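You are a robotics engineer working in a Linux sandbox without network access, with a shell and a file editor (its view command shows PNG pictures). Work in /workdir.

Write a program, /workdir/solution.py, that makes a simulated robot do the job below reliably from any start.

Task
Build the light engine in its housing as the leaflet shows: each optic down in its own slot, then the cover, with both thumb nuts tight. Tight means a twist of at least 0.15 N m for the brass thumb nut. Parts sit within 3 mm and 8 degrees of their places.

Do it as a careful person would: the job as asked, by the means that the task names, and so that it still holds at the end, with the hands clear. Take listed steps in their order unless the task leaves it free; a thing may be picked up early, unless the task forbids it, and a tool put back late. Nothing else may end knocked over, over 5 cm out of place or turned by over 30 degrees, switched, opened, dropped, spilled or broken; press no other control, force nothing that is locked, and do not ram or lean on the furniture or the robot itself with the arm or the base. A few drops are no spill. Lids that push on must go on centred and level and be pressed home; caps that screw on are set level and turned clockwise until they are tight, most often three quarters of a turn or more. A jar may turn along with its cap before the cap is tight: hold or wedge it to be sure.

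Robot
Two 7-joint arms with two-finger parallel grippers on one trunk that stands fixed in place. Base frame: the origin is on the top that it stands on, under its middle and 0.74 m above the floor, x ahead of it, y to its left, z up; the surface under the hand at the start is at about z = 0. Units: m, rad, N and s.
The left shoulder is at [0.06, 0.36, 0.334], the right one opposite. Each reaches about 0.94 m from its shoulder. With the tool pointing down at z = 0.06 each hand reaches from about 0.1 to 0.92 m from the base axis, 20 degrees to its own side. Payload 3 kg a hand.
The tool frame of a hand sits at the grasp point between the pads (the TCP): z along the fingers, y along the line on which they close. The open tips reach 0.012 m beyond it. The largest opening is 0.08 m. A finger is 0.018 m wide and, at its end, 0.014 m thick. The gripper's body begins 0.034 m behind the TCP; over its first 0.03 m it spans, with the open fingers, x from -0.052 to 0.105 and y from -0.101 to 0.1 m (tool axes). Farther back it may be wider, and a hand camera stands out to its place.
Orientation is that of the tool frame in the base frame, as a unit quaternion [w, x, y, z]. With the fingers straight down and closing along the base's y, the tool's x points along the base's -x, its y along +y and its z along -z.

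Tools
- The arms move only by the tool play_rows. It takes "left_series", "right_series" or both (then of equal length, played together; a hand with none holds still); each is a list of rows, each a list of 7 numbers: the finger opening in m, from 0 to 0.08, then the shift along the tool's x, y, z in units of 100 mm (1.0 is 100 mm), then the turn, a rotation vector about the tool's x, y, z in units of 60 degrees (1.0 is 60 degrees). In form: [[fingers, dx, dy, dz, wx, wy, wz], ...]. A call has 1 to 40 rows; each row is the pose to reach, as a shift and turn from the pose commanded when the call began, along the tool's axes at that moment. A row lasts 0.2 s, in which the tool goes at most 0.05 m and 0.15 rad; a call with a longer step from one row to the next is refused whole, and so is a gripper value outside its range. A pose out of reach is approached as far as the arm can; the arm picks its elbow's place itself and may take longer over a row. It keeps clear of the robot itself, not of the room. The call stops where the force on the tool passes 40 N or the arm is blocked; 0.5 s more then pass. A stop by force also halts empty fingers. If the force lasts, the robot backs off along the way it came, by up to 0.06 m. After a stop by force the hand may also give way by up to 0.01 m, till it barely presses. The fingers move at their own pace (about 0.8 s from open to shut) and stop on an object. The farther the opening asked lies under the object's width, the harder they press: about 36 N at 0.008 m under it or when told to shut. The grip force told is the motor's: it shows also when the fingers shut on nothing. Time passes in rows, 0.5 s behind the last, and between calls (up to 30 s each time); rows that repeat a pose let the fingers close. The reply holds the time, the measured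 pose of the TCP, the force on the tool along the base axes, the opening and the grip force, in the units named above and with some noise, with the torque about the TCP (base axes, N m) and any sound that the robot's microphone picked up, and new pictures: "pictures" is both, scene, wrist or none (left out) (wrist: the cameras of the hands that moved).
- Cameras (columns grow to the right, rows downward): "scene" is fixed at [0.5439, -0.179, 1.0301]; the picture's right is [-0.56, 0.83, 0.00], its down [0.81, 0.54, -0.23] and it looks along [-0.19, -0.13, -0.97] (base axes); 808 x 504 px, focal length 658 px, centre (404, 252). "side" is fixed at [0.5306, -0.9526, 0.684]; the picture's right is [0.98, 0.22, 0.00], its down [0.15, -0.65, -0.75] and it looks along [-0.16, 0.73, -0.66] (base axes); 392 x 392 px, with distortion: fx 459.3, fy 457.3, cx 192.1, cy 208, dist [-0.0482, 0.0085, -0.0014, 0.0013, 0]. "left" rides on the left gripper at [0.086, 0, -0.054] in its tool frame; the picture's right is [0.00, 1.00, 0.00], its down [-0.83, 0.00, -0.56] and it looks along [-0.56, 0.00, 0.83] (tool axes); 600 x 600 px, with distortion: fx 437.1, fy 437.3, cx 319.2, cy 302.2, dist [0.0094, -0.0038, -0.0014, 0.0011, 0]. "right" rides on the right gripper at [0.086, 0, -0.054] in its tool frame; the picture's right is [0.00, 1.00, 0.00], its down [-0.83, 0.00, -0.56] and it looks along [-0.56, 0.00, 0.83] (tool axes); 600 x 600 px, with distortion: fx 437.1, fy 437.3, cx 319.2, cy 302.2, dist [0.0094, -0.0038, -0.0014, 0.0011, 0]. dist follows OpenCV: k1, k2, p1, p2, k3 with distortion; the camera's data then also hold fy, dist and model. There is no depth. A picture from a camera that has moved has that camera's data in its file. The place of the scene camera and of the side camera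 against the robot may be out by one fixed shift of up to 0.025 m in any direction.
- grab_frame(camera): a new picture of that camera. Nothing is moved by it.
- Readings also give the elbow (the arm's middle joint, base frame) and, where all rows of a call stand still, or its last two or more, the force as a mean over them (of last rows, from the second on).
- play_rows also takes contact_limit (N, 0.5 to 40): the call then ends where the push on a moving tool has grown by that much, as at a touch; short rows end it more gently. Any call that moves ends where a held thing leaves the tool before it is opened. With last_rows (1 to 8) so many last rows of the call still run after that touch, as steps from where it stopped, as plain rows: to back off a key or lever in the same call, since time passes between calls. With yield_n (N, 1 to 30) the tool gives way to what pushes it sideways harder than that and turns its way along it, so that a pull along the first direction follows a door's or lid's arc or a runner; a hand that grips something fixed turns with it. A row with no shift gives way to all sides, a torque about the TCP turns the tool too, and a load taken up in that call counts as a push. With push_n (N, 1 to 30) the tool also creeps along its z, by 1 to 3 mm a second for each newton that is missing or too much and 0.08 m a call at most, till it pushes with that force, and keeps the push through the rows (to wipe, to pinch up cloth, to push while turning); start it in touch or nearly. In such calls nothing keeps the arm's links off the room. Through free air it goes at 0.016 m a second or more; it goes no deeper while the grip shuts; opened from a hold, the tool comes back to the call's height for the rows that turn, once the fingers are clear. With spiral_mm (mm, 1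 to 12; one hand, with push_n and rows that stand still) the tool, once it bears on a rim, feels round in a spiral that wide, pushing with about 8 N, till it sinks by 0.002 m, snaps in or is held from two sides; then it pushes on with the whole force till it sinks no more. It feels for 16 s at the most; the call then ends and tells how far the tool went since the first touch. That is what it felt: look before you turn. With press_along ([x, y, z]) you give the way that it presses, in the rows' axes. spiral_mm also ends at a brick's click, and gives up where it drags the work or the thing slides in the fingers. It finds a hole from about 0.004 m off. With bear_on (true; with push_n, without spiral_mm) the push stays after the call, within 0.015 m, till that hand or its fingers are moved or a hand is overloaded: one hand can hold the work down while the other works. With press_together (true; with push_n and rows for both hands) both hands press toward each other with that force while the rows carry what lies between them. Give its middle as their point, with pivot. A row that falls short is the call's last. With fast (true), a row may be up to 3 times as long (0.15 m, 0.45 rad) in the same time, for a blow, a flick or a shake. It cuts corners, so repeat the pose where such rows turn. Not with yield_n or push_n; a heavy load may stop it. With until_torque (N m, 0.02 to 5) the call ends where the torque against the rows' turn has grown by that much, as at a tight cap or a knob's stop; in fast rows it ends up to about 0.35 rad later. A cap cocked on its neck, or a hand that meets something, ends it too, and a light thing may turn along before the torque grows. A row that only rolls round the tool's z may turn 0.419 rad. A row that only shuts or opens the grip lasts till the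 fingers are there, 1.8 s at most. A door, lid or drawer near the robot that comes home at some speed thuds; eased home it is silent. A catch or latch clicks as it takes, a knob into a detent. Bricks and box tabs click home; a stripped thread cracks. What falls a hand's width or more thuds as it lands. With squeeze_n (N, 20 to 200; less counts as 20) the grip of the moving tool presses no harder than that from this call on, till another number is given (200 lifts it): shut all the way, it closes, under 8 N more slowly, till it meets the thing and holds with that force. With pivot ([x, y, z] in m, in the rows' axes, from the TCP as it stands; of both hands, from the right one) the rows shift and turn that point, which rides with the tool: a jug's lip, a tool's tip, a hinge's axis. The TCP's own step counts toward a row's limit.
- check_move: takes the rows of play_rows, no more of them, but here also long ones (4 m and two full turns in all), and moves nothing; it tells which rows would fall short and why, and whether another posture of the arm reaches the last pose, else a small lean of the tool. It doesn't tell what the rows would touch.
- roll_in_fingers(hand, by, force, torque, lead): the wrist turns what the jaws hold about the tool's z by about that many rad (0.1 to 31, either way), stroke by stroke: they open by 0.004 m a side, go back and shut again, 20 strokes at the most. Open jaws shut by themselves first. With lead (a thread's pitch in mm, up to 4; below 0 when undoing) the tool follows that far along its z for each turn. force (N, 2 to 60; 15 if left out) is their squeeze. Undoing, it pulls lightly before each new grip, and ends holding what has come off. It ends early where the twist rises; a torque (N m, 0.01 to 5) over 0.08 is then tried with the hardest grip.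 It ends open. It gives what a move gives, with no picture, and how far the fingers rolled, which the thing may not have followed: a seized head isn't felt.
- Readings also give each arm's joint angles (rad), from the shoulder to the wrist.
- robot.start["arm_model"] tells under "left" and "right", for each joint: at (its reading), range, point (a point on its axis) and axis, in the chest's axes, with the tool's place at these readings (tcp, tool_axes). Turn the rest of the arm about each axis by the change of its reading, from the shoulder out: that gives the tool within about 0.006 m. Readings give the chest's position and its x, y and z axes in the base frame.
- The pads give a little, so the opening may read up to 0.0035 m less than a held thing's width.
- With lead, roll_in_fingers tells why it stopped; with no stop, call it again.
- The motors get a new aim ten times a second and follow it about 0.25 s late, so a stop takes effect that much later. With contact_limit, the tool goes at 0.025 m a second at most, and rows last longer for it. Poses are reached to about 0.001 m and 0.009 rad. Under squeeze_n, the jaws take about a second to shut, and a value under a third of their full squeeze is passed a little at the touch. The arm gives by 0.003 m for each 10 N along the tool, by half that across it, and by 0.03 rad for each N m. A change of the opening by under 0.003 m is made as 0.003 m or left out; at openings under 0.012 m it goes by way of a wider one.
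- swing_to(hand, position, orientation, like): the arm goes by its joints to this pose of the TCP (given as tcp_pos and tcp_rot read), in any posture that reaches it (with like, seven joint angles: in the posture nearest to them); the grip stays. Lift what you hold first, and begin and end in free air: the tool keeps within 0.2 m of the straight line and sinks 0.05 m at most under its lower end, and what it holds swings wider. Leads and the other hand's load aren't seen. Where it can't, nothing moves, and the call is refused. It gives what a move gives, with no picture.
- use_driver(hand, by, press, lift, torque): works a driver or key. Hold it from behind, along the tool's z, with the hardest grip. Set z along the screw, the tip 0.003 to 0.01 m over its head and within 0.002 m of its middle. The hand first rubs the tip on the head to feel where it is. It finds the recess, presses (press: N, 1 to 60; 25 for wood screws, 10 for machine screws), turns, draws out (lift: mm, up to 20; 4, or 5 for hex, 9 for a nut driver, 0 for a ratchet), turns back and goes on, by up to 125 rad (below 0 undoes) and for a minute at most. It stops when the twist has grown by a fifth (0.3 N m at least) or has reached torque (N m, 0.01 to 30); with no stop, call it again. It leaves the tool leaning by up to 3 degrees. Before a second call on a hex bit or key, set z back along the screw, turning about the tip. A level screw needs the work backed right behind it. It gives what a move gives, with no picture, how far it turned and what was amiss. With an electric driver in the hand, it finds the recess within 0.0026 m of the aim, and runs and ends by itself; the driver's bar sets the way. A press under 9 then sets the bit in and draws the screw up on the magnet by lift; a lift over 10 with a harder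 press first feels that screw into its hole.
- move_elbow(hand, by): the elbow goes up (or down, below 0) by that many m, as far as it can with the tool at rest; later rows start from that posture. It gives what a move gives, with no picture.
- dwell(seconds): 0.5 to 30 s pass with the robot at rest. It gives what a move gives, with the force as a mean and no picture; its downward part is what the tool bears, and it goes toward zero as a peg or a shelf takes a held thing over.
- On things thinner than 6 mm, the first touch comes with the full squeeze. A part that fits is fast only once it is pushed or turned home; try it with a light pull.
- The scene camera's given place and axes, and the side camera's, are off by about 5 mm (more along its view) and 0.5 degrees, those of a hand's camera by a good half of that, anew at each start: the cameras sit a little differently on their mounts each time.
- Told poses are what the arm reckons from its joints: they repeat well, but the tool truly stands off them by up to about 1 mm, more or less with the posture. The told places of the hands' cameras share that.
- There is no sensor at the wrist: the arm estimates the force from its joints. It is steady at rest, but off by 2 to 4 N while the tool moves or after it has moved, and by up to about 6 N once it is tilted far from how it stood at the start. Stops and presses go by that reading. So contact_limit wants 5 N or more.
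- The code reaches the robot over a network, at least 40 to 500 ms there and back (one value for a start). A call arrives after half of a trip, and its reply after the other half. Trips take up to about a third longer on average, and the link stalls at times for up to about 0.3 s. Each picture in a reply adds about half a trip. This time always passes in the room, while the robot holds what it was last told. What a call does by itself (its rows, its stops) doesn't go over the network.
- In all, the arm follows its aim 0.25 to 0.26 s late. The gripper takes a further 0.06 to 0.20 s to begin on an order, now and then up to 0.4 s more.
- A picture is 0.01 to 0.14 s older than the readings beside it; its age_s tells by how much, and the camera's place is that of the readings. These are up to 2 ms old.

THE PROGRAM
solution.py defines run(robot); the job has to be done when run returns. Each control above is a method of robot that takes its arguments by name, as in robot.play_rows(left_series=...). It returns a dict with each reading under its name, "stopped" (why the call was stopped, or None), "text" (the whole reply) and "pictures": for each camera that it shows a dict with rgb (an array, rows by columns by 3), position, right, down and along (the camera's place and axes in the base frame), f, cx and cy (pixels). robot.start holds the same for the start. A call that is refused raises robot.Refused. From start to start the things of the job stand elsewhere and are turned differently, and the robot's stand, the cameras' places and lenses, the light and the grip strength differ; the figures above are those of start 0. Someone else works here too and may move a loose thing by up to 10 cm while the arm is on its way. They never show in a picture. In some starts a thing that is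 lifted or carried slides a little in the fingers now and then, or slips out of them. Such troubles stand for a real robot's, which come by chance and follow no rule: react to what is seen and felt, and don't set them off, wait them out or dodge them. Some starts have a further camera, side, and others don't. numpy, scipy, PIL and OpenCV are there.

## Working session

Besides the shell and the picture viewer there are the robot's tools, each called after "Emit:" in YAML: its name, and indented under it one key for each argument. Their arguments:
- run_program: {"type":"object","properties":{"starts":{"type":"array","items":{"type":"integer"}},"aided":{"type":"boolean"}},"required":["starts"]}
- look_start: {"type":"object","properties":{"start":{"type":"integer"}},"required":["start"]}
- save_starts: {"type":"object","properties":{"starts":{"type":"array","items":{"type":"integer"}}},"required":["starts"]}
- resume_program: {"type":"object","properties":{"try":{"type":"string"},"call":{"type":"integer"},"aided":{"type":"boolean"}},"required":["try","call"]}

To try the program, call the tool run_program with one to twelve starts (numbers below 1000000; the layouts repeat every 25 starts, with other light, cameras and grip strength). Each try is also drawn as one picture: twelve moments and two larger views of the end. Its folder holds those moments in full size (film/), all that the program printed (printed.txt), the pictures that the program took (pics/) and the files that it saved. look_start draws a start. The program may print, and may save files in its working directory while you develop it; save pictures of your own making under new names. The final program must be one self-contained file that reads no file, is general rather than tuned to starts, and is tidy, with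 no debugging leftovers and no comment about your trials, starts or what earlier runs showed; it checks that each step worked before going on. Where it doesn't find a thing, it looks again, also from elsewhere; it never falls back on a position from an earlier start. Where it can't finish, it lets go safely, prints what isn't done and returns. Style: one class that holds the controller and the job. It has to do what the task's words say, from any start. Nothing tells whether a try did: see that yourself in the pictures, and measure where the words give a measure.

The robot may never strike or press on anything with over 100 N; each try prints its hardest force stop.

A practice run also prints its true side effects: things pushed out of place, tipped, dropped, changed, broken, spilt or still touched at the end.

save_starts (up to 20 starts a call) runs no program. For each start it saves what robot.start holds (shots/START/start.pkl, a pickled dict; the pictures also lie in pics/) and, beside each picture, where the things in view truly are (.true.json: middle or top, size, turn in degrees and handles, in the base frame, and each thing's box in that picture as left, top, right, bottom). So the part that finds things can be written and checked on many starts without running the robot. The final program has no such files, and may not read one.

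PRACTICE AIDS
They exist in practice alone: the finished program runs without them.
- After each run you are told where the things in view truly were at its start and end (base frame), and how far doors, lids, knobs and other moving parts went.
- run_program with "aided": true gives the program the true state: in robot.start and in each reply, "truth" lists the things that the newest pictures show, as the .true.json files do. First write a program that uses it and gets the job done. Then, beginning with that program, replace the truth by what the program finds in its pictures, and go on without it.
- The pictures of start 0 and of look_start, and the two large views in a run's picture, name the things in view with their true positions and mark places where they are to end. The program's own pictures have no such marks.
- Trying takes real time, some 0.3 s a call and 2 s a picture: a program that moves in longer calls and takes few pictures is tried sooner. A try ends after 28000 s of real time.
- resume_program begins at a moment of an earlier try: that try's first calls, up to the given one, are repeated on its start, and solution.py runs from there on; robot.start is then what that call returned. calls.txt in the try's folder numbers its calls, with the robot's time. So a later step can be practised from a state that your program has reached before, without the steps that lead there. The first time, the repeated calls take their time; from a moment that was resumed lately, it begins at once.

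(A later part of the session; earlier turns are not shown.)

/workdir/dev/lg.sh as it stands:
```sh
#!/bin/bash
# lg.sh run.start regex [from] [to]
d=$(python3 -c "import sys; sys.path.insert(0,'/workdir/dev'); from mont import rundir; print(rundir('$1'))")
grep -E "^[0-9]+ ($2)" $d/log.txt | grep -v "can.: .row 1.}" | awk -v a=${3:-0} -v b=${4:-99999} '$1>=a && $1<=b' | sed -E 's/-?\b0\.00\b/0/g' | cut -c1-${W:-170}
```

View /workdir/view/m1.png

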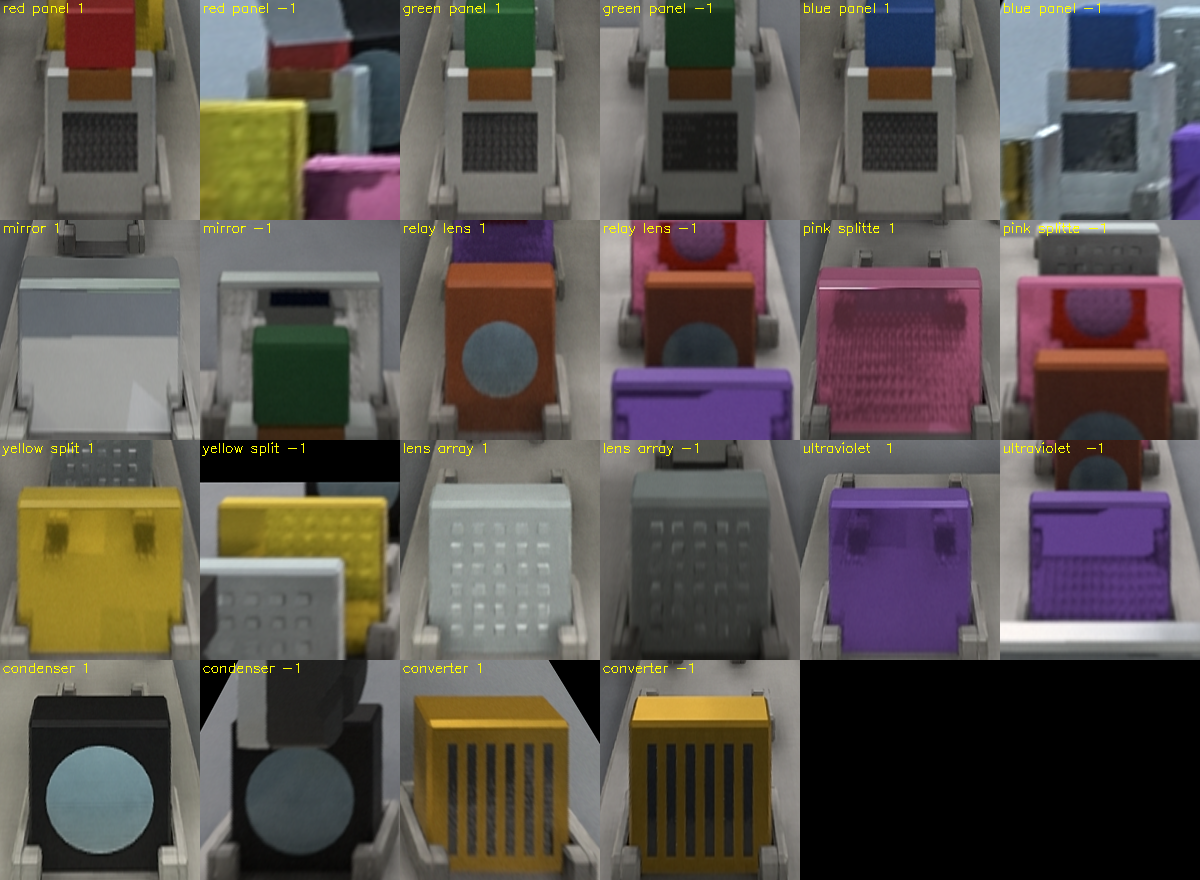

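Emit:
run_program:
  starts: [74,75,77,80,82,86,88,89,93,95,96,101]

```text
start 74: the program ran to its end; ended at 1569 s after 740 calls; force stops 0; side effects: none; picture: runs/050_start74/film.png
truly, at the start (base frame, m): ultraviolet filter middle [0.611, -0.422, 0.027], turned -77.0 degrees; lens array middle [0.517, -0.443, 0.027], turned -77.0 degrees; lens array middle [0.563, -0.501, 0.027], turned -77.0 degrees; polarising converter middle [0.656, -0.48, 0.027], turned -77.0 degrees; condenser middle [0.469, -0.522, 0.027], turned -77.0 degrees; yellow colour splitter middle [0.531, -0.508, 0.027], turned -77.0 degrees; pink colour splitter middle [0.548, -0.436, 0.027], turned -77.0 degrees; fold mirror middle [0.454, -0.457, 0.027], turned -77.0 degrees; fold mirror middle [0.625, -0.487, 0.027], turned -77.0 degrees; fold mirror middle [0.642, -0.415, 0.027], turned -77.0 degrees; relay lens middle [0.579, -0.429, 0.027], turned -77.0 degrees; blue picture panel middle [0.594, -0.494, 0.034], turned -77.0 degrees; green picture panel middle [0.486, -0.45, 0.034], turned -77.0 degrees; red picture panel middle [0.5, -0.515, 0.034], turned -77.0 degrees; cross prism middle [0.143, -0.239, 0.017], turned 139.0 degrees; flanged objective middle [0.17, -0.159, 0.02], turned 59.0 degrees
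truly, at the end (base frame, m): ultraviolet filter middle [0.279, -0.1, 0.031], turned 45.0 degrees; lens array middle [0.297, -0.117, 0.031], turned 45.0 degrees; lens array middle [0.313, -0.134, 0.031], turned 45.0 degrees; polarising converter middle [0.33, -0.151, 0.031], turned 45.0 degrees; condenser middle [0.349, -0.17, 0.031], turned 45.0 degrees; yellow colour splitter middle [0.379, -0.2, 0.031], turned -90.0 degrees; pink colour splitter middle [0.416, -0.237, 0.031], turned -90.0 degrees; fold mirror middle [0.331, -0.247, 0.031], turned -90.0 degrees; fold mirror middle [0.454, -0.274, 0.031], turned -90.0 degrees; fold mirror middle [0.406, -0.322, 0.031], turned 0.0 degrees; relay lens middle [0.43, -0.299, 0.031], turned -45.0 degrees; blue picture panel middle [0.352, -0.268, 0.038], turned -135.0 degrees; green picture panel middle [0.386, -0.268, 0.038], turned -45.0 degrees; red picture panel middle [0.386, -0.302, 0.038], turned -135.0 degrees; cross prism middle [0.369, -0.285, 0.029], turned -45.0 degrees; flanged objective middle [0.331, -0.322, 0.032], turned -45.0 degrees
All optics sit in their slots, the cover is on and both thumb nuts are tight.

start 75: the program ran to its end; ended at 2269 s after 923 calls; force stops 0; side effects: none; picture: runs/050_start75/film.png
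truly, at the start (base frame, m): ultraviolet filter middle [0.593, -0.366, 0.027], turned -55.0 degrees; lens array middle [0.514, -0.421, 0.027], turned -55.0 degrees; lens array middle [0.578, -0.457, 0.027], turned -55.0 degrees; polarising converter middle [0.657, -0.402, 0.027], turned -55.0 degrees; condenser middle [0.499, -0.512, 0.027], turned -55.0 degrees; yellow colour splitter middle [0.552, -0.475, 0.027], turned -55.0 degrees; pink colour splitter middle [0.54, -0.403, 0.027], turned -55.0 degrees; fold mirror middle [0.462, -0.458, 0.027], turned -55.0 degrees; fold mirror middle [0.631, -0.42, 0.027], turned -55.0 degrees; fold mirror middle [0.619, -0.348, 0.027], turned -55.0 degrees; relay lens middle [0.566, -0.384, 0.027], turned -55.0 degrees; blue picture panel middle [0.604, -0.438, 0.034], turned -55.0 degrees; green picture panel middle [0.488, -0.439, 0.034], turned -55.0 degrees; red picture panel middle [0.526, -0.493, 0.034], turned -55.0 degrees; cross prism middle [0.211, -0.432, 0.017], turned -13.0 degrees; flanged objective middle [0.327, -0.057, 0.02], turned 4.0 degrees
truly, at the end (base frame, m): ultraviolet filter middle [0.279, -0.1, 0.031], turned 45.0 degrees; lens array middle [0.296, -0.117, 0.031], turned 45.0 degrees; lens array middle [0.313, -0.134, 0.031], turned 45.0 degrees; polarising converter middle [0.33, -0.151, 0.031], turned 45.0 degrees; condenser middle [0.348, -0.169, 0.031], turned 45.0 degrees; yellow colour splitter middle [0.379, -0.2, 0.031], turned -90.0 degrees; pink colour splitter middle [0.416, -0.237, 0.031], turned -90.0 degrees; fold mirror middle [0.331, -0.248, 0.031], turned -90.0 degrees; fold mirror middle [0.454, -0.274, 0.031], turned -90.0 degrees; fold mirror middle [0.405, -0.322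, 0.031], turned 0.0 degrees; relay lens middle [0.43, -0.299, 0.031], turned -45.0 degrees; blue picture panel middle [0.351, -0.268, 0.038], turned -135.0 degrees; green picture panel middle [0.386, -0.268, 0.038], turned -45.0 degrees; red picture panel middle [0.385, -0.302, 0.038], turned 45.0 degrees; cross prism middle [0.368, -0.285, 0.029], turned -135.0 degrees; flanged objective middle [0.331, -0.322, 0.032], turned -45.0 degrees
solution.py:1998: UserWarning: Gimbal lock detected. Setting third angle to zero since it is not possible to uniquely determine all angles.
  _LOG.write("%d %s\n" % (_N.calls, " ".join(map(_f, a)))); _LOG.flush()
All optics sit in their slots, the cover is on and both thumb nuts are tight.

start 77: the program ran to its end; ended at 1444 s after 669 calls; force stops 0; side effects: none; picture: runs/050_start77/film.png
truly, at the start (base frame, m): ultraviolet filter middle [0.504, -0.415, 0.027], turned -68.0 degrees; lens array middle [0.415, -0.451, 0.027], turned -68.0 degrees; lens array middle [0.469, -0.5, 0.027], turned -68.0 degrees; polarising converter middle [0.558, -0.465, 0.027], turned -68.0 degrees; condenser middle [0.38, -0.536, 0.027], turned -68.0 degrees; yellow colour splitter middle [0.439, -0.512, 0.027], turned -68.0 degrees; pink colour splitter middle [0.444, -0.439, 0.027], turned -68.0 degrees; fold mirror middle [0.355, -0.474, 0.027], turned -68.0 degrees; fold mirror middle [0.528, -0.477, 0.027], turned -68.0 degrees; fold mirror middle [0.534, -0.404, 0.027], turned -68.0 degrees; relay lens middle [0.474, -0.427, 0.027], turned -68.0 degrees; blue picture panel middle [0.499, -0.489, 0.034], turned -68.0 degrees; green picture panel middle [0.385, -0.463, 0.034], turned -68.0 degrees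; red picture panel middle [0.409, -0.524, 0.034], turned -68.0 degrees; cross prism middle [0.512, -0.19, 0.017], turned -15.0 degrees; flanged objective middle [0.538, -0.257, 0.02], turned 114.0 degrees
truly, at the end (base frame, m): ultraviolet filter middle [0.279, -0.099, 0.031], turned 45.0 degrees; lens array middle [0.296, -0.117, 0.031], turned 45.0 degrees; lens array middle [0.313, -0.133, 0.031], turned 45.0 degrees; polarising converter middle [0.33, -0.151, 0.031], turned 45.0 degrees; condenser middle [0.349, -0.169, 0.031], turned 45.0 degrees; yellow colour splitter middle [0.379, -0.199, 0.031], turned -90.0 degrees; pink colour splitter middle [0.417, -0.237, 0.031], turned -90.0 degrees; fold mirror middle [0.331, -0.247, 0.031], turned 90.0 degrees; fold mirror middle [0.454, -0.275, 0.031], turned -90.0 degrees; fold mirror middle [0.406, -0.323, 0.031], turned 0.0 degrees; relay lens middle [0.429, -0.299, 0.031], turned -45.0 degrees; blue picture panel middle [0.351, -0.269, 0.038], turned -135.0 degrees; green picture panel middle [0.385, -0.268, 0.038], turned -45.0 degrees; red picture panel middle [0.386, -0.302, 0.038], turned 45.0 degrees; cross prism middle [0.369, -0.285, 0.029], turned -45.0 degrees; flanged objective middle [0.331, -0.323, 0.032], turned -45.0 degrees
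All optics sit in their slots, the cover is on and both thumb nuts are tight.

start 80: the program ran to its end; ended at 2250 s after 839 calls; force stops 0; side effects: pressed on the robot itself with the arm or base; picture: runs/050_start80/film.png
truly, at the start (base frame, m): ultraviolet filter middle [0.408, -0.374, 0.027], turned -27.0 degrees; lens array middle [0.364, -0.459, 0.027], turned -27.0 degrees; lens array middle [0.438, -0.461, 0.027], turned -27.0 degrees; polarising converter middle [0.481, -0.375, 0.027], turned -27.0 degrees; condenser middle [0.394, -0.546, 0.027], turned -27.0 degrees; yellow colour splitter middle [0.423, -0.489, 0.027], turned -27.0 degrees; pink colour splitter middle [0.379, -0.43, 0.027], turned -27.0 degrees; fold mirror middle [0.335, -0.516, 0.027], turned -27.0 degrees; fold mirror middle [0.467, -0.404, 0.027], turned -27.0 degrees; fold mirror middle [0.423, -0.345, 0.027], turned -27.0 degrees; relay lens middle [0.393, -0.402, 0.027], turned -27.0 degrees; blue picture panel middle [0.452, -0.432, 0.034], turned -27.0 degrees; green picture panel middle [0.35, -0.487, 0.034], turned -27.0 degrees; red picture panel middle [0.408, -0.518, 0.034], turned -27.0 degrees; cross prism middle [0.17, -0.277, 0.017], turned -159.0 degrees; flanged objective middle [0.266, -0.366, 0.02], turned -5.0 degrees
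truly, at the end (base frame, m): ultraviolet filter middle [0.209, -0.029, 0.031], turned 45.0 degrees; lens array middle [0.226, -0.046, 0.031], turned 45.0 degrees; lens array middle [0.243, -0.063, 0.031], turned 45.0 degrees; polarising converter middle [0.26, -0.08, 0.031], turned 45.0 degrees; condenser middle [0.278, -0.099, 0.031], turned 45.0 degrees; yellow colour splitter middle [0.308, -0.129, 0.031], turned 90.0 degrees; pink colour splitter middle [0.346, -0.166, 0.031], turned 90.0 degrees; fold mirror middle [0.26, -0.176, 0.031], turned 90.0 degrees; fold mirror middle [0.383, -0.204, 0.031], turned 90.0 degrees; fold mirror middle [0.335, -0.252, 0.031], turned 0.0 degrees; relay lens middle [0.359, -0.228, 0.031], turned -45.0 degrees; blue picture panel middle [0.281, -0.197, 0.038], turned 45.0 degrees; green picture panel middle [0.315, -0.197, 0.038], turned -45.0 degrees; red picture panel middle [0.315, -0.231, 0.038], turned 45.0 degrees; cross prism middle [0.298, -0.214, 0.029], turned -45.0 degrees; flanged objective middle [0.26, -0.252, 0.032], turned -45.0 degrees
All optics sit in their slots, the cover is on and both thumb nuts are tight.

start 82: the program ran to its end; ended at 1571 s after 628 calls; force stops 1, the hardest at 40 N; side effects: none; picture: runs/050_start82/film.png
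truly, at the start (base frame, m): ultraviolet filter middle [0.567, -0.426, 0.027], turned -66.0 degrees; lens array middle [0.48, -0.466, 0.027], turned -66.0 degrees; lens array middle [0.536, -0.513, 0.027], turned -66.0 degrees; polarising converter middle [0.623, -0.473, 0.027], turned -66.0 degrees; condenser middle [0.449, -0.553, 0.027], turned -66.0 degrees; yellow colour splitter middle [0.507, -0.526, 0.027], turned -66.0 degrees; pink colour splitter middle [0.509, -0.453, 0.027], turned -66.0 degrees; fold mirror middle [0.421, -0.493, 0.027], turned -66.0 degrees; fold mirror middle [0.594, -0.486, 0.027], turned -66.0 degrees; fold mirror middle [0.596, -0.413, 0.027], turned -66.0 degrees; relay lens middle [0.538, -0.44, 0.027], turned -66.0 degrees; blue picture panel middle [0.565, -0.5, 0.034], turned -66.0 degrees; green picture panel middle [0.45, -0.479, 0.034], turned -66.0 degrees; red picture panel middle [0.478, -0.539, 0.034], turned -66.0 degrees; cross prism middle [0.317, -0.425, 0.017], turned 119.0 degrees; flanged objective middle [0.275, -0.362, 0.02], turned 3.0 degrees
truly, at the end (base frame, m): ultraviolet filter middle [0.28, -0.1, 0.031], turned 45.0 degrees; lens array middle [0.296, -0.117, 0.031], turned 45.0 degrees; lens array middle [0.313, -0.134, 0.031], turned 45.0 degrees; polarising converter middle [0.33, -0.15, 0.031], turned 45.0 degrees; condenser middle [0.348, -0.169, 0.031], turned 45.0 degrees; yellow colour splitter middle [0.379, -0.199, 0.031], turned -90.0 degrees; pink colour splitter middle [0.416, -0.237, 0.031], turned -90.0 degrees; fold mirror middle [0.331, -0.248, 0.031], turned -90.0 degrees; fold mirror middle [0.454, -0.274, 0.031], turned -90.0 degrees; fold mirror middle [0.405, -0.323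, 0.031], turned 0.0 degrees; relay lens middle [0.43, -0.299, 0.031], turned -45.0 degrees; blue picture panel middle [0.351, -0.268, 0.038], turned -135.0 degrees; green picture panel middle [0.386, -0.268, 0.038], turned -45.0 degrees; red picture panel middle [0.385, -0.302, 0.038], turned 45.0 degrees; cross prism middle [0.368, -0.285, 0.029], turned 135.0 degrees; flanged objective middle [0.331, -0.322, 0.032], turned -45.0 degrees
All optics sit in their slots, the cover is on and both thumb nuts are tight.

start 86: the program ran to its end; ended at 1593 s after 770 calls; force stops 0; side effects: none; picture: runs/050_start86/film.png
truly, at the start (base frame, m): ultraviolet filter middle [0.545, -0.289, 0.027], turned -48.0 degrees; lens array middle [0.473, -0.353, 0.027], turned -48.0 degrees; lens array middle [0.541, -0.381, 0.027], turned -48.0 degrees; polarising converter middle [0.612, -0.317, 0.027], turned -48.0 degrees; condenser middle [0.469, -0.445, 0.027], turned -48.0 degrees; yellow colour splitter middle [0.517, -0.403, 0.027], turned -48.0 degrees; pink colour splitter middle [0.497, -0.332, 0.027], turned -48.0 degrees; fold mirror middle [0.425, -0.396, 0.027], turned -48.0 degrees; fold mirror middle [0.589, -0.339, 0.027], turned -48.0 degrees; fold mirror middle [0.568, -0.268, 0.027], turned -48.0 degrees; relay lens middle [0.521, -0.311, 0.027], turned -48.0 degrees; blue picture panel middle [0.565, -0.36, 0.034], turned -48.0 degrees; green picture panel middle [0.449, -0.375, 0.034], turned -48.0 degrees; red picture panel middle [0.493, -0.424, 0.034], turned -48.0 degrees; cross prism middle [0.349, -0.375, 0.017], turned -9.0 degrees; flanged objective middle [0.356, -0.05, 0.02], turned -139.0 degrees
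truly, at the end (base frame, m): ultraviolet filter middle [0.209, -0.029, 0.031], turned 45.0 degrees; lens array middle [0.226, -0.046, 0.031], turned 45.0 degrees; lens array middle [0.243, -0.063, 0.031], turned 45.0 degrees; polarising converter middle [0.26, -0.08, 0.031], turned 45.0 degrees; condenser middle [0.278, -0.098, 0.031], turned 45.0 degrees; yellow colour splitter middle [0.309, -0.129, 0.031], turned 90.0 degrees; pink colour splitter middle [0.346, -0.166, 0.031], turned -90.0 degrees; fold mirror middle [0.26, -0.177, 0.031], turned -90.0 degrees; fold mirror middle [0.384, -0.204, 0.031], turned -90.0 degrees; fold mirror middle [0.335, -0.252, 0.031], turned 0.0 degrees; relay lens middle [0.359, -0.228, 0.031], turned -45.0 degrees; blue picture panel middle [0.281, -0.197, 0.038], turned 45.0 degrees; green picture panel middle [0.314, -0.197, 0.038], turned -45.0 degrees; red picture panel middle [0.315, -0.231, 0.038], turned 45.0 degrees; cross prism middle [0.298, -0.214, 0.029], turned 45.0 degrees; flanged objective middle [0.26, -0.252, 0.032], turned -45.0 degrees
All optics sit in their slots, the cover is on and both thumb nuts are tight.

start 88: the program ran to its end; ended at 1671 s after 719 calls; force stops 0; side effects: none; picture: runs/050_start88/film.png
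truly, at the start (base frame, m): ultraviolet filter middle [0.562, -0.328, 0.027], turned -59.0 degrees; lens array middle [0.48, -0.378, 0.027], turned -59.0 degrees; lens array middle [0.541, -0.417, 0.027], turned -59.0 degrees; polarising converter middle [0.623, -0.368, 0.027], turned -59.0 degrees; condenser middle [0.459, -0.467, 0.027], turned -59.0 degrees; yellow colour splitter middle [0.514, -0.434, 0.027], turned -59.0 degrees; pink colour splitter middle [0.507, -0.361, 0.027], turned -59.0 degrees; fold mirror middle [0.425, -0.411, 0.027], turned -59.0 degrees; fold mirror middle [0.596, -0.384, 0.027], turned -59.0 degrees; fold mirror middle [0.589, -0.311, 0.027], turned -59.0 degrees; relay lens middle [0.534, -0.344, 0.027], turned -59.0 degrees; blue picture panel middle [0.569, -0.401, 0.034], turned -59.0 degrees; green picture panel middle [0.452, -0.394, 0.034], turned -59.0 degrees; red picture panel middle [0.486, -0.451, 0.034], turned -59.0 degrees; cross prism middle [0.45, -0.115, 0.017], turned -63.0 degrees; flanged objective middle [0.056, 0.098, 0.02], turned -177.0 degrees
truly, at the end (base frame, m): ultraviolet filter middle [0.244, -0.064, 0.031], turned 45.0 degrees; lens array middle [0.261, -0.082, 0.031], turned 45.0 degrees; lens array middle [0.278, -0.099, 0.031], turned 45.0 degrees; polarising converter middle [0.295, -0.116, 0.031], turned 45.0 degrees; condenser middle [0.313, -0.134, 0.031], turned 45.0 degrees; yellow colour splitter middle [0.344, -0.164, 0.031], turned -90.0 degrees; pink colour splitter middle [0.381, -0.201, 0.031], turned -90.0 degrees; fold mirror middle [0.296, -0.212, 0.031], turned -90.0 degrees; fold mirror middle [0.419, -0.239, 0.031], turned -90.0 degrees; fold mirror middle [0.37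, -0.287, 0.031], turned 0.0 degrees; relay lens middle [0.395, -0.264, 0.031], turned -45.0 degrees; blue picture panel middle [0.316, -0.233, 0.038], turned 45.0 degrees; green picture panel middle [0.35, -0.232, 0.038], turned -45.0 degrees; red picture panel middle [0.35, -0.267, 0.038], turned 45.0 degrees; cross prism middle [0.333, -0.25, 0.029], turned -45.0 degrees; flanged objective middle [0.296, -0.287, 0.032], turned -45.0 degrees
All optics sit in their slots, the cover is on and both thumb nuts are tight.

start 89: the program ran to its end; ended at 2623 s after 1028 calls; force stops 0; side effects: none; picture: runs/050_start89/film.png
truly, at the start (base frame, m): ultraviolet filter middle [0.582, -0.377, 0.027], turned -78.0 degrees; lens array middle [0.488, -0.397, 0.027], turned -78.0 degrees; lens array middle [0.533, -0.455, 0.027], turned -78.0 degrees; polarising converter middle [0.627, -0.435, 0.027], turned -78.0 degrees; condenser middle [0.439, -0.475, 0.027], turned -78.0 degrees; yellow colour splitter middle [0.501, -0.462, 0.027], turned -78.0 degrees; pink colour splitter middle [0.519, -0.391, 0.027], turned -78.0 degrees; fold mirror middle [0.425, -0.41, 0.027], turned -78.0 degrees; fold mirror middle [0.595, -0.442, 0.027], turned -78.0 degrees; fold mirror middle [0.613, -0.371, 0.027], turned -78.0 degrees; relay lens middle [0.55, -0.384, 0.027], turned -78.0 degrees; blue picture panel middle [0.564, -0.449, 0.034], turned -78.0 degrees; green picture panel middle [0.456, -0.404, 0.034], turned -78.0 degrees; red picture panel middle [0.47, -0.468, 0.034], turned -78.0 degrees; cross prism middle [0.229, -0.416, 0.017], turned 65.0 degrees; flanged objective middle [0.161, -0.246, 0.02], turned -81.0 degrees
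truly, at the end (base frame, m): ultraviolet filter middle [0.244, -0.064, 0.031], turned 45.0 degrees; lens array middle [0.261, -0.081, 0.031], turned 45.0 degrees; lens array middle [0.278, -0.098, 0.031], turned 45.0 degrees; polarising converter middle [0.295, -0.115, 0.031], turned 45.0 degrees; condenser middle [0.314, -0.134, 0.031], turned 45.0 degrees; yellow colour splitter middle [0.344, -0.164, 0.031], turned -90.0 degrees; pink colour splitter middle [0.381, -0.201, 0.031], turned -90.0 degrees; fold mirror middle [0.296, -0.212, 0.031], turned -90.0 degrees; fold mirror middle [0.419, -0.239, 0.031], turned -90.0 degrees; fold mirror middle [0.37, -0.287, 0.031], turned 0.0 degrees; relay lens middle [0.395, -0.263, 0.031], turned -45.0 degrees; blue picture panel middle [0.316, -0.232, 0.038], turned -135.0 degrees; green picture panel middle [0.35, -0.232, 0.038], turned -45.0 degrees; red picture panel middle [0.35, -0.267, 0.038], turned -135.0 degrees; cross prism middle [0.333, -0.249, 0.029], turned 45.0 degrees; flanged objective middle [0.296, -0.287, 0.032], turned -45.0 degrees
Stopped: the cover is not to be found. Not done: cover, nut, nut.

start 93: the program ran to its end; ended at 1700 s after 725 calls; force stops 0; side effects: none; picture: runs/050_start93/film.png
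truly, at the start (base frame, m): ultraviolet filter middle [0.526, -0.409, 0.027], turned -14.0 degrees; lens array middle [0.503, -0.502, 0.027], turned -14.0 degrees; lens array middle [0.575, -0.487, 0.027], turned -14.0 degrees; polarising converter middle [0.598, -0.394, 0.027], turned -14.0 degrees; condenser middle [0.552, -0.58, 0.027], turned -14.0 degrees; yellow colour splitter middle [0.567, -0.518, 0.027], turned -14.0 degrees; pink colour splitter middle [0.511, -0.471, 0.027], turned -14.0 degrees; fold mirror middle [0.487, -0.564, 0.027], turned -14.0 degrees; fold mirror middle [0.59, -0.425, 0.027], turned -14.0 degrees; fold mirror middle [0.534, -0.378, 0.027], turned -14.0 degrees; relay lens middle [0.518, -0.44, 0.027], turned -14.0 degrees; blue picture panel middle [0.582, -0.456, 0.034], turned -14.0 degrees; green picture panel middle [0.495, -0.533, 0.034], turned -14.0 degrees; red picture panel middle [0.559, -0.549, 0.034], turned -14.0 degrees; cross prism middle [0.372, -0.431, 0.017], turned 2.0 degrees; flanged objective middle [0.2, -0.383, 0.02], turned -11.0 degrees
truly, at the end (base frame, m): ultraviolet filter middle [0.279, -0.1, 0.031], turned 45.0 degrees; lens array middle [0.296, -0.116, 0.031], turned 45.0 degrees; lens array middle [0.313, -0.134, 0.031], turned 45.0 degrees; polarising converter middle [0.331, -0.151, 0.031], turned 45.0 degrees; condenser middle [0.349, -0.169, 0.031], turned 45.0 degrees; yellow colour splitter middle [0.379, -0.199, 0.031], turned 90.0 degrees; pink colour splitter middle [0.417, -0.237, 0.031], turned 90.0 degrees; fold mirror middle [0.331, -0.247, 0.031], turned 90.0 degrees; fold mirror middle [0.454, -0.274, 0.031], turned 90.0 degrees; fold mirror middle [0.406, -0.323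, 0.031], turned 0.0 degrees; relay lens middle [0.429, -0.298, 0.031], turned -45.0 degrees; blue picture panel middle [0.351, -0.267, 0.038], turned 45.0 degrees; green picture panel middle [0.385, -0.268, 0.038], turned -45.0 degrees; red picture panel middle [0.385, -0.302, 0.038], turned 45.0 degrees; cross prism middle [0.369, -0.285, 0.029], turned 45.0 degrees; flanged objective middle [0.331, -0.322, 0.032], turned -45.0 degrees
All optics sit in their slots, the cover is on and both thumb nuts are tight.

start 95: the program ran to its end; ended at 1557 s after 665 calls; force stops 0; side effects: none; picture: runs/050_start95/film.png
truly, at the start (base frame, m): ultraviolet filter middle [0.554, -0.346, 0.027], turned -36.0 degrees; lens array middle [0.497, -0.424, 0.027], turned -36.0 degrees; lens array middle [0.57, -0.436, 0.027], turned -36.0 degrees; polarising converter middle [0.626, -0.359, 0.027], turned -36.0 degrees; condenser middle [0.513, -0.514, 0.027], turned -36.0 degrees; yellow colour splitter middle [0.551, -0.462, 0.027], turned -36.0 degrees; pink colour splitter middle [0.516, -0.398, 0.027], turned -36.0 degrees; fold mirror middle [0.46, -0.476, 0.027], turned -36.0 degrees; fold mirror middle [0.607, -0.385, 0.027], turned -36.0 degrees; fold mirror middle [0.572, -0.32, 0.027], turned -36.0 degrees; relay lens middle [0.535, -0.372, 0.027], turned -36.0 degrees; blue picture panel middle [0.588, -0.41, 0.034], turned -36.0 degrees; green picture panel middle [0.479, -0.45, 0.034], turned -36.0 degrees; red picture panel middle [0.532, -0.488, 0.034], turned -36.0 degrees; cross prism middle [0.209, -0.331, 0.017], turned 3.0 degrees; flanged objective middle [0.476, -0.178, 0.02], turned -134.0 degrees
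truly, at the end (base frame, m): ultraviolet filter middle [0.28, -0.1, 0.031], turned 45.0 degrees; lens array middle [0.296, -0.117, 0.031], turned 45.0 degrees; lens array middle [0.313, -0.134, 0.031], turned 45.0 degrees; polarising converter middle [0.33, -0.151, 0.031], turned 45.0 degrees; condenser middle [0.349, -0.169, 0.031], turned 45.0 degrees; yellow colour splitter middle [0.379, -0.2, 0.031], turned 90.0 degrees; pink colour splitter middle [0.417, -0.237, 0.031], turned -90.0 degrees; fold mirror middle [0.331, -0.248, 0.031], turned 90.0 degrees; fold mirror middle [0.454, -0.275, 0.031], turned -90.0 degrees; fold mirror middle [0.406, -0.323, 0.031], turned 0.0 degrees; relay lens middle [0.43, -0.299, 0.031], turned -45.0 degrees; blue picture panel middle [0.352, -0.268, 0.038], turned 45.0 degrees; green picture panel middle [0.385, -0.269, 0.038], turned -45.0 degrees; red picture panel middle [0.385, -0.302, 0.038], turned 45.0 degrees; cross prism middle [0.368, -0.285, 0.029], turned 45.0 degrees; flanged objective middle [0.331, -0.323, 0.032], turned -45.0 degrees
All optics sit in their slots, the cover is on and both thumb nuts are tight.

start 96: the program ran to its end; ended at 1235 s after 595 calls; force stops 0; side effects: none; picture: runs/050_start96/film.png
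truly, at the start (base frame, m): ultraviolet filter middle [0.596, -0.426, 0.027], turned -69.0 degrees; lens array middle [0.507, -0.461, 0.027], turned -69.0 degrees; lens array middle [0.561, -0.511, 0.027], turned -69.0 degrees; polarising converter middle [0.65, -0.475, 0.027], turned -69.0 degrees; condenser middle [0.472, -0.546, 0.027], turned -69.0 degrees; yellow colour splitter middle [0.531, -0.522, 0.027], turned -69.0 degrees; pink colour splitter middle [0.537, -0.449, 0.027], turned -69.0 degrees; fold mirror middle [0.448, -0.484, 0.027], turned -69.0 degrees; fold mirror middle [0.621, -0.487, 0.027], turned -69.0 degrees; fold mirror middle [0.626, -0.414, 0.027], turned -69.0 degrees; relay lens middle [0.567, -0.437, 0.027], turned -69.0 degrees; blue picture panel middle [0.591, -0.499, 0.034], turned -69.0 degrees; green picture panel middle [0.477, -0.473, 0.034], turned -69.0 degrees; red picture panel middle [0.501, -0.534, 0.034], turned -69.0 degrees; cross prism middle [0.535, -0.213, 0.017], turned -78.0 degrees; flanged objective middle [0.15, -0.257, 0.02], turned 70.0 degrees
truly, at the end (base frame, m): ultraviolet filter middle [0.279, -0.1, 0.031], turned 45.0 degrees; lens array middle [0.296, -0.117, 0.031], turned 45.0 degrees; lens array middle [0.314, -0.134, 0.031], turned 45.0 degrees; polarising converter middle [0.33, -0.151, 0.031], turned 45.0 degrees; condenser middle [0.348, -0.169, 0.031], turned 45.0 degrees; yellow colour splitter middle [0.379, -0.2, 0.031], turned -90.0 degrees; pink colour splitter middle [0.416, -0.237, 0.031], turned -90.0 degrees; fold mirror middle [0.331, -0.247, 0.031], turned -90.0 degrees; fold mirror middle [0.454, -0.274, 0.031], turned -90.0 degrees; fold mirror middle [0.406, -0.323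, 0.031], turned 0.0 degrees; relay lens middle [0.43, -0.298, 0.031], turned -45.0 degrees; blue picture panel middle [0.352, -0.268, 0.038], turned -135.0 degrees; green picture panel middle [0.386, -0.268, 0.038], turned -45.0 degrees; red picture panel middle [0.385, -0.302, 0.038], turned 45.0 degrees; cross prism middle [0.368, -0.284, 0.029], turned -45.0 degrees; flanged objective middle [0.331, -0.322, 0.032], turned -45.0 degrees
All optics sit in their slots, the cover is on and both thumb nuts are tight.

start 101: the program ran to its end; ended at 2064 s after 1059 calls; force stops 0; side effects: none; picture: runs/050_start101/film.png
truly, at the start (base frame, m): ultraviolet filter middle [0.179, 0.046, 0.027], turned -137.0 degrees; lens array middle [0.113, 0.116, 0.027], turned -137.0 degrees; lens array middle [0.087, 0.047, 0.027], turned -137.0 degrees; polarising converter middle [0.152, -0.023, 0.027], turned -137.0 degrees; condenser middle [0.021, 0.118, 0.027], turned -137.0 degrees; yellow colour splitter middle [0.065, 0.071, 0.027], turned -137.0 degrees; pink colour splitter middle [0.135, 0.092, 0.027], turned -137.0 degrees; fold mirror middle [0.07, 0.163, 0.027], turned -137.0 degrees; fold mirror middle [0.13, 0.001, 0.027], turned -137.0 degrees; fold mirror middle [0.2, 0.022, 0.027], turned -137.0 degrees; relay lens middle [0.157, 0.069, 0.027], turned -137.0 degrees; blue picture panel middle [0.109, 0.024, 0.034], turned -137.0 degrees; green picture panel middle [0.091, 0.139, 0.034], turned -137.0 degrees; red picture panel middle [0.043, 0.094, 0.034], turned -137.0 degrees; cross prism middle [0.141, 0.218, 0.017], turned -116.0 degrees; flanged objective middle [0.236, 0.38, 0.02], turned -133.0 degrees
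truly, at the end (base frame, m): lens array middle [0.449, 0.269, 0.031], turned 135.0 degrees; lens array middle [0.432, 0.253, 0.031], turned -45.0 degrees; polarising converter middle [0.415, 0.236, 0.031], turned -45.0 degrees; condenser middle [0.397, 0.217, 0.031], turned -45.0 degrees; yellow colour splitter middle [0.366, 0.186, 0.031], turned 0.0 degrees; pink colour splitter middle [0.329, 0.149, 0.031], turned -180.0 degrees; fold mirror middle [0.318, 0.235, 0.031], turned -180.0 degrees; fold mirror middle [0.291, 0.112, 0.031], turned 180.0 degrees; fold mirror middle [0.243, 0.16, 0.031], turned -90.0 degrees; relay lens middle [0.267, 0.136, 0.031], turned -134.0 degrees; blue picture panel middle [0.297, 0.215, 0.038], turned -45.0 degrees; green picture panel middle [0.298, 0.181, 0.038], turned -135.0 degrees; red picture panel middle [0.263, 0.181, 0.038], turned -45.0 degrees; cross prism middle [0.281, 0.197, 0.029], turned -135.0 degrees; flanged objective middle [0.243, 0.235, 0.032], turned -135.0 degrees; optics cover middle [0.372, 0.192, 0.061], turned 45.0 degrees
All optics sit in their slots, the cover is on and both thumb nuts are tight.
```

```bash
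cd /workdir; mkdir -p keep/v5; cp src/*.py keep/v5/; for s in 74 75 77 80 82 86 88 89 93 95 96 101; do echo "== $s"; W=150 dev/lg.sh 50.$s "SETBACK|STOP s|extra|END|REFUSED|CRASH|jam|clearing" | grep -v "left the tool" | head -12; done; ls runs/050_start89/pics | wc -l
```

```text
== 74
138 SETBACK the prism slipped out of the fingers
546 SETBACK the objective is not where it was
740 END sim 1569.30 cpu 348.33 wall 253.80
== 75
95 SETBACK the prism is not where it was
128 SETBACK the prism slipped out of the fingers
923 END sim 2269.30 cpu 828.82 wall 264.57
== 77
669 END sim 1443.40 cpu 71.94 wall 254.06
== 80
77 SETBACK the prism slipped out of the fingers
550 SETBACK the converter slipped out of the fingers
839 END sim 2249.50 cpu 484.10 wall 292.70
== 82
397 STOP stopped in row 17 (right hand): the force on the tool passed its limit at 40 N (the readings are from after the stop); the commanded pose is 
628 END sim 1571.00 cpu 71.69 wall 356.68
== 86
576 SETBACK the arm was stopped while it carried the cover
770 END sim 1592.80 cpu 196.84 wall 317.95
== 88
426 SETBACK the objective is not where it was
719 END sim 1671.00 cpu 241.06 wall 253.67
== 89
689 SETBACK the cover does not go into its place
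1028 END sim 2572.10 cpu 1112.25 wall 272.34
== 93
519 SETBACK the cover is not where it was
725 END sim 1700.10 cpu 206.81 wall 252.81
== 95
665 END sim 1557.20 cpu 80.50 wall 293.04
== 96
595 END sim 1234.80 cpu 58.02 wall 247.98
== 101
175 extra {'right hand out of reach, approached as far as the arm can': "row 6 (row 6: the arm would meet the robot's body; short by 0.007 m and 0.0 r
178 extra {'right hand out of reach, approached as far as the arm can': "row 1 (row 1: the arm would meet the robot's body; short by 0.005 m and 0.0 r
186 SETBACK the arm was stopped while it carried the red panel
1059 END sim 2064.20 cpu 272.17 wall 308.39
428
```

```bash
cd /workdir && W=190 dev/lg.sh 50.89 "option|locate|gripped|housing|lowered|STOP|SETB|candidate|examined|seek|found|STEP" 640 790 | head -50; ls runs/050_start80; grep -n -i "lean\|press" runs/050_start80/*.txt | head
```

```text
649 STEP cover
656 option right cover 15.98 [0 0 20.50 | 180.00 0 180.00] 10 [75, 436, 20, 26, 0, 0] [36, 344, 70, 54, 0, 0]
658 locate cover 0.79 539 [175.03 59.72 0 | 0 0 146.44] [-0.25 0.31 0 | 0 0 0.32]
664 gripped 9.70 [-0.90 1.10 0.50] [-0.43 0.67 -0.80 | 0.11 -0.03 0.04]
668 housing 1.00 32 [-0.13 0.07 0 | 0 0 -0.01]
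669 STOP touch
669 lowered 13.05 [-0.67 -0.93 -13.06 | 0.16 0.19 0.17] [-0.90 0.50 -0.70] [0.705, 0.028, -0.066, 2.892]
671 STOP touch
671 lowered 12.75 [-0.11 0.06 -12.75 | -0.10 0.17 0.17] [-0.80 1.40 0] [0.702, 0.028, -0.066, 2.892]
673 STOP touch
673 lowered 12.45 [-0.11 0.06 -12.45 | -0.10 0.17 0.17] [-0.60 0.50 -0.50] [0.698, 0.028, -0.063, 2.892]
675 STOP touch
675 lowered 12.65 [0.24 -0.81 -12.65 | -0.05 0.28 0.17] [-2.60 -0.70 1.60] [0.686, 0.024, -0.056, 2.901]
677 STOP touch
677 lowered 12.35 [0.96 -0.57 -12.35 | 0.18 -0.07 0.17] [-2.20 1.80 0.10] [0.688, 0.03, -0.052, 2.892]
679 STOP touch
679 lowered 12.15 [-0.32 0.41 -12.15 | -0.03 0.02 -0.20] [-2.40 2.10 -2.90] [0.688, 0.03, -0.052, 2.894]
681 STOP touch
681 lowered 11.85 [-0.04 0.13 -11.85 | -0.65 0.03 -0.20] [-1.20 0.70 -1.70] [0.682, 0.031, -0.049, 2.887]
683 STOP touch
683 lowered 11.75 [-0.67 -0.37 -11.75 | 0.03 -0.13 -0.09] [-0.80 -0.90 -1.00] [0.679, 0.033, -0.04, 2.892]
687 lowered -0.10 [-0.16 0.39 0.10 | 0.05 -0.22 -0.20] [-2.60 0.30 -0.40] [0.559, 0.445, -0.014, 2.47]
689 SETBACK the cover does not go into its place
698 candidate cover 3 0.63 109.09 [458.43 -121.04 17.71 | 158.11 0.23 150.11]
707 examined cover 6 0 0 None
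710 seek cover 0.91 0.92 188 [457.17 -120.53 0 | 0 0 150.01]
710 seek cover 0.91 0.92 188 [457.17 -120.53 0 | 0 0 150.01]
719 candidate cover 3 0.63 107.20 [457.03 -120.56 19.46 | 154.37 -0.02 150.00]
728 examined cover 6 0 0 None
737 candidate cover 3 0.63 103.97 [460.86 -122.75 19.46 | -154.43 -0.17 -29.93]
746 examined cover 6 0 0 None
755 candidate cover 3 0 0 None
755 examined cover 3 0 0 None
765 candidate cover 3 0.51 34.66 [386.57 -171.60 129.44 | -43.00 -49.84 -62.68]
774 examined cover 6 0.35 -104.87 [394.39 -164.53 134.10 | -46.35 -51.29 -57.67]
783 candidate cover 3 0.51 28.30 [505.21 -147.55 19.58 | -143.63 -1.83 151.38]
calls.txt
film
film.png
log.txt
pics
printed.txt
rec.pkl
snap.pkl
solution.py
runs/050_start80/log.txt:348:819 roll 3.14 3  ['the right upper arm leant on something, up to 631 N', 'hardest press of base, trunk or arm so far: 630 N', 'stops so far: 1']
runs/050_start80/log.txt:352:824 roll 17.80 7  ['hardest press of base, trunk or arm so far: 630 N', 'stops so far: 1']
runs/050_start80/log.txt:355:828 roll 17.54 8  ['hardest press of base, trunk or arm so far: 630 N', 'stops so far: 1']
runs/050_start80/log.txt:358:832 roll 0.54 2  ['hardest press of base, trunk or arm so far: 630 N', 'stops so far: 1']
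```

View /workdir/runs/050_start89/film.png

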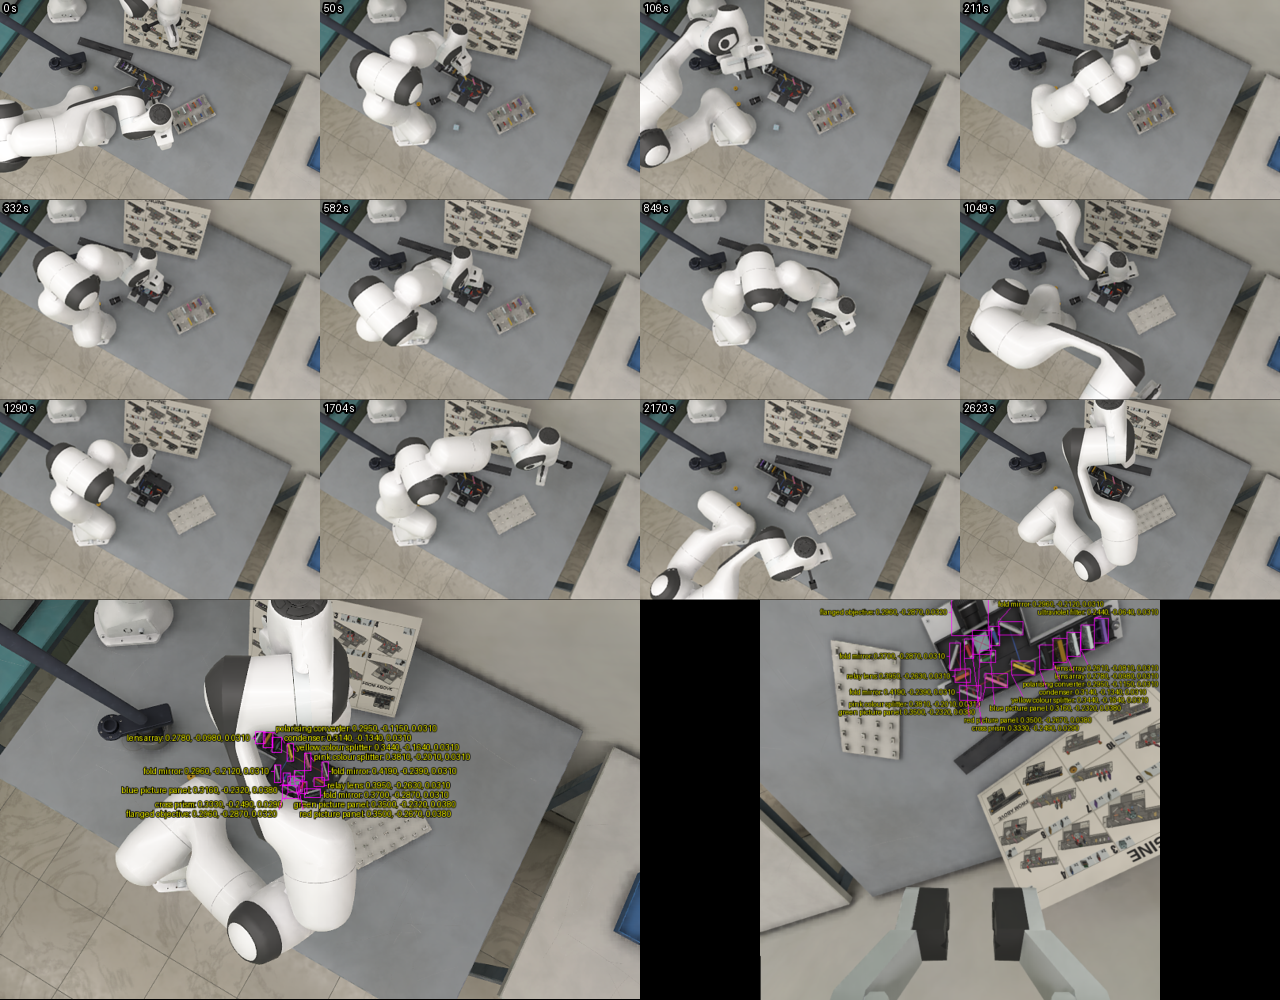

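```bash
cd /workdir && W=230 dev/lg.sh 50.80 "." 795 839 | grep -v "closing\|short"; echo; grep -H "leant" runs/0[3-5]*/log.txt | sed -E 's/runs\/([0-9]+)_start([0-9]+)\/log.txt/\1.\2/' | cut -c1-200 | head -20
```

```text
795 STEP nut
802 option right nut 19.51 [0 0 16.50 | 180.00 0 -60.00] 22 [83, 559, 16, -25, 0, 0] [21, 371, 70, -21, 0, 0]
805 locate nut 0.97 144 [128.25 194.09 0 | 0 0 -16.87] [0.17 -0.91 0 | 0 0 0]
811 gripped 22.00 [1.10 -0.80 1.20] [-0.15 -0.29 -0.80 | 0.45 0.38 0.05]
815 housing 0.98 90 [0.31 -0.30 -0.12 | 0 0 0.02]
816 STOP touch
816 lowered 4.59 [-1.14 -0.36 -4.60 | -0.19 -0.29 -0.11] [1.10 -0.90 -0.90] [0.414, 0.096, -0.045, 2.801]
818 lowered 1.39 [0.39 -0.08 -1.39 | -0.13 -0.14 0.25] [-6.10 -4.40 13.00] [0.415, 0.106, -0.047, 2.805]
819 STOP the arm was blocked; the commanded pose is now the measured one
819 roll 3.14 3  ['the right upper arm leant on something, up to 631 N', 'hardest press of base, trunk or arm so far: 630 N', 'stops so far: 1']
820 nut 0.92 193 [-0.25 1.83 6.55 | 0 0 0] [1.93 5.58 25.79 | 179.85 -1.21 103.94] [2.0, 0.97, -1.368, 2.669, 1.456, 0.941, 2.063]
822 elbow right [1.986, 0.887, -1.347, 2.676, 1.396, 0.873, -0.403] 290.37 [-274.98 -103.81 520.44]
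823 raised [1.353, 0.185, -0.862, 2.782, 0.524, 0.278, 0.133] 59.01 34.90
824 roll 17.80 7  ['hardest press of base, trunk or arm so far: 630 N', 'stops so far: 1']
825 nut 0.90 194 [-0.23 1.07 3.60 | 0 0 0] [0.01 1.13 22.49 | -179.80 -0.43 125.90] [1.531, 0.26, -0.997, 2.756, 0.764, 0.325, 2.066]
828 STOP the twist at the wrist rose to the torque asked for
828 roll 17.54 8  ['hardest press of base, trunk or arm so far: 630 N', 'stops so far: 1']
829 nut 0.91 200 [-0.48 -0.02 1.11 | 0 0 0] [-0.18 0.46 17.69 | -179.90 0.19 -142.58] [0.883, 0.148, -0.45, 2.794, 0.269, 0.223, 0.831]
832 STOP the twist at the wrist rose to the torque asked for
832 roll 0.54 2  ['hardest press of base, trunk or arm so far: 630 N', 'stops so far: 1']
833 nut 0.91 199 [0.44 -0.09 1.01 | 0 0 0] [0.91 -0.87 17.19 | -179.99 0.08 -53.33] [0.518, 0.131, -0.134, 2.805, 0.084, 0.208, -0.6]
839 END sim 2249.50 cpu 484.10 wall 292.70

035.11:85 extra {'the left forearm leant on something, up to 118 N': ''}
035.11:86 extra {'left hand out of reach, approached as far as the arm can': 'row 1', 'the left forearm leant on something, up to 25 N': ''}
035.15:2236 extra {'the left forearm leant on something, up to 231 N': ''}
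035.15:2239 extra {'the left forearm leant on something, up to 193 N': ''}
035.15:2242 extra {'the left forearm leant on something, up to 116 N': ''}
035.15:2266 extra {'the left forearm leant on something, up to 111 N': ''}
035.15:2272 extra {'the left forearm leant on something, up to 100 N': ''}
035.15:2278 extra {'the left forearm leant on something, up to 80 N': ''}
039.51:144 extra {'the right forearm leant on something, up to 34 N': ''}
039.51:148 extra {'the right forearm leant on something, up to 42 N': ''}
039.51:149 extra {'right hand out of reach, approached as far as the arm can': 'row 1', 'the right forearm leant on something, up to 6 N': ''}
039.51:191 extra {'the right forearm leant on something, up to 25 N': ''}
044.71:302 extra {'the right forearm leant on something, up to 24 N': ''}
050.80:819 roll 3.14 3  ['the right upper arm leant on something, up to 631 N', 'hardest press of base, trunk or arm so far: 630 N', 'stops so far: 1']
```

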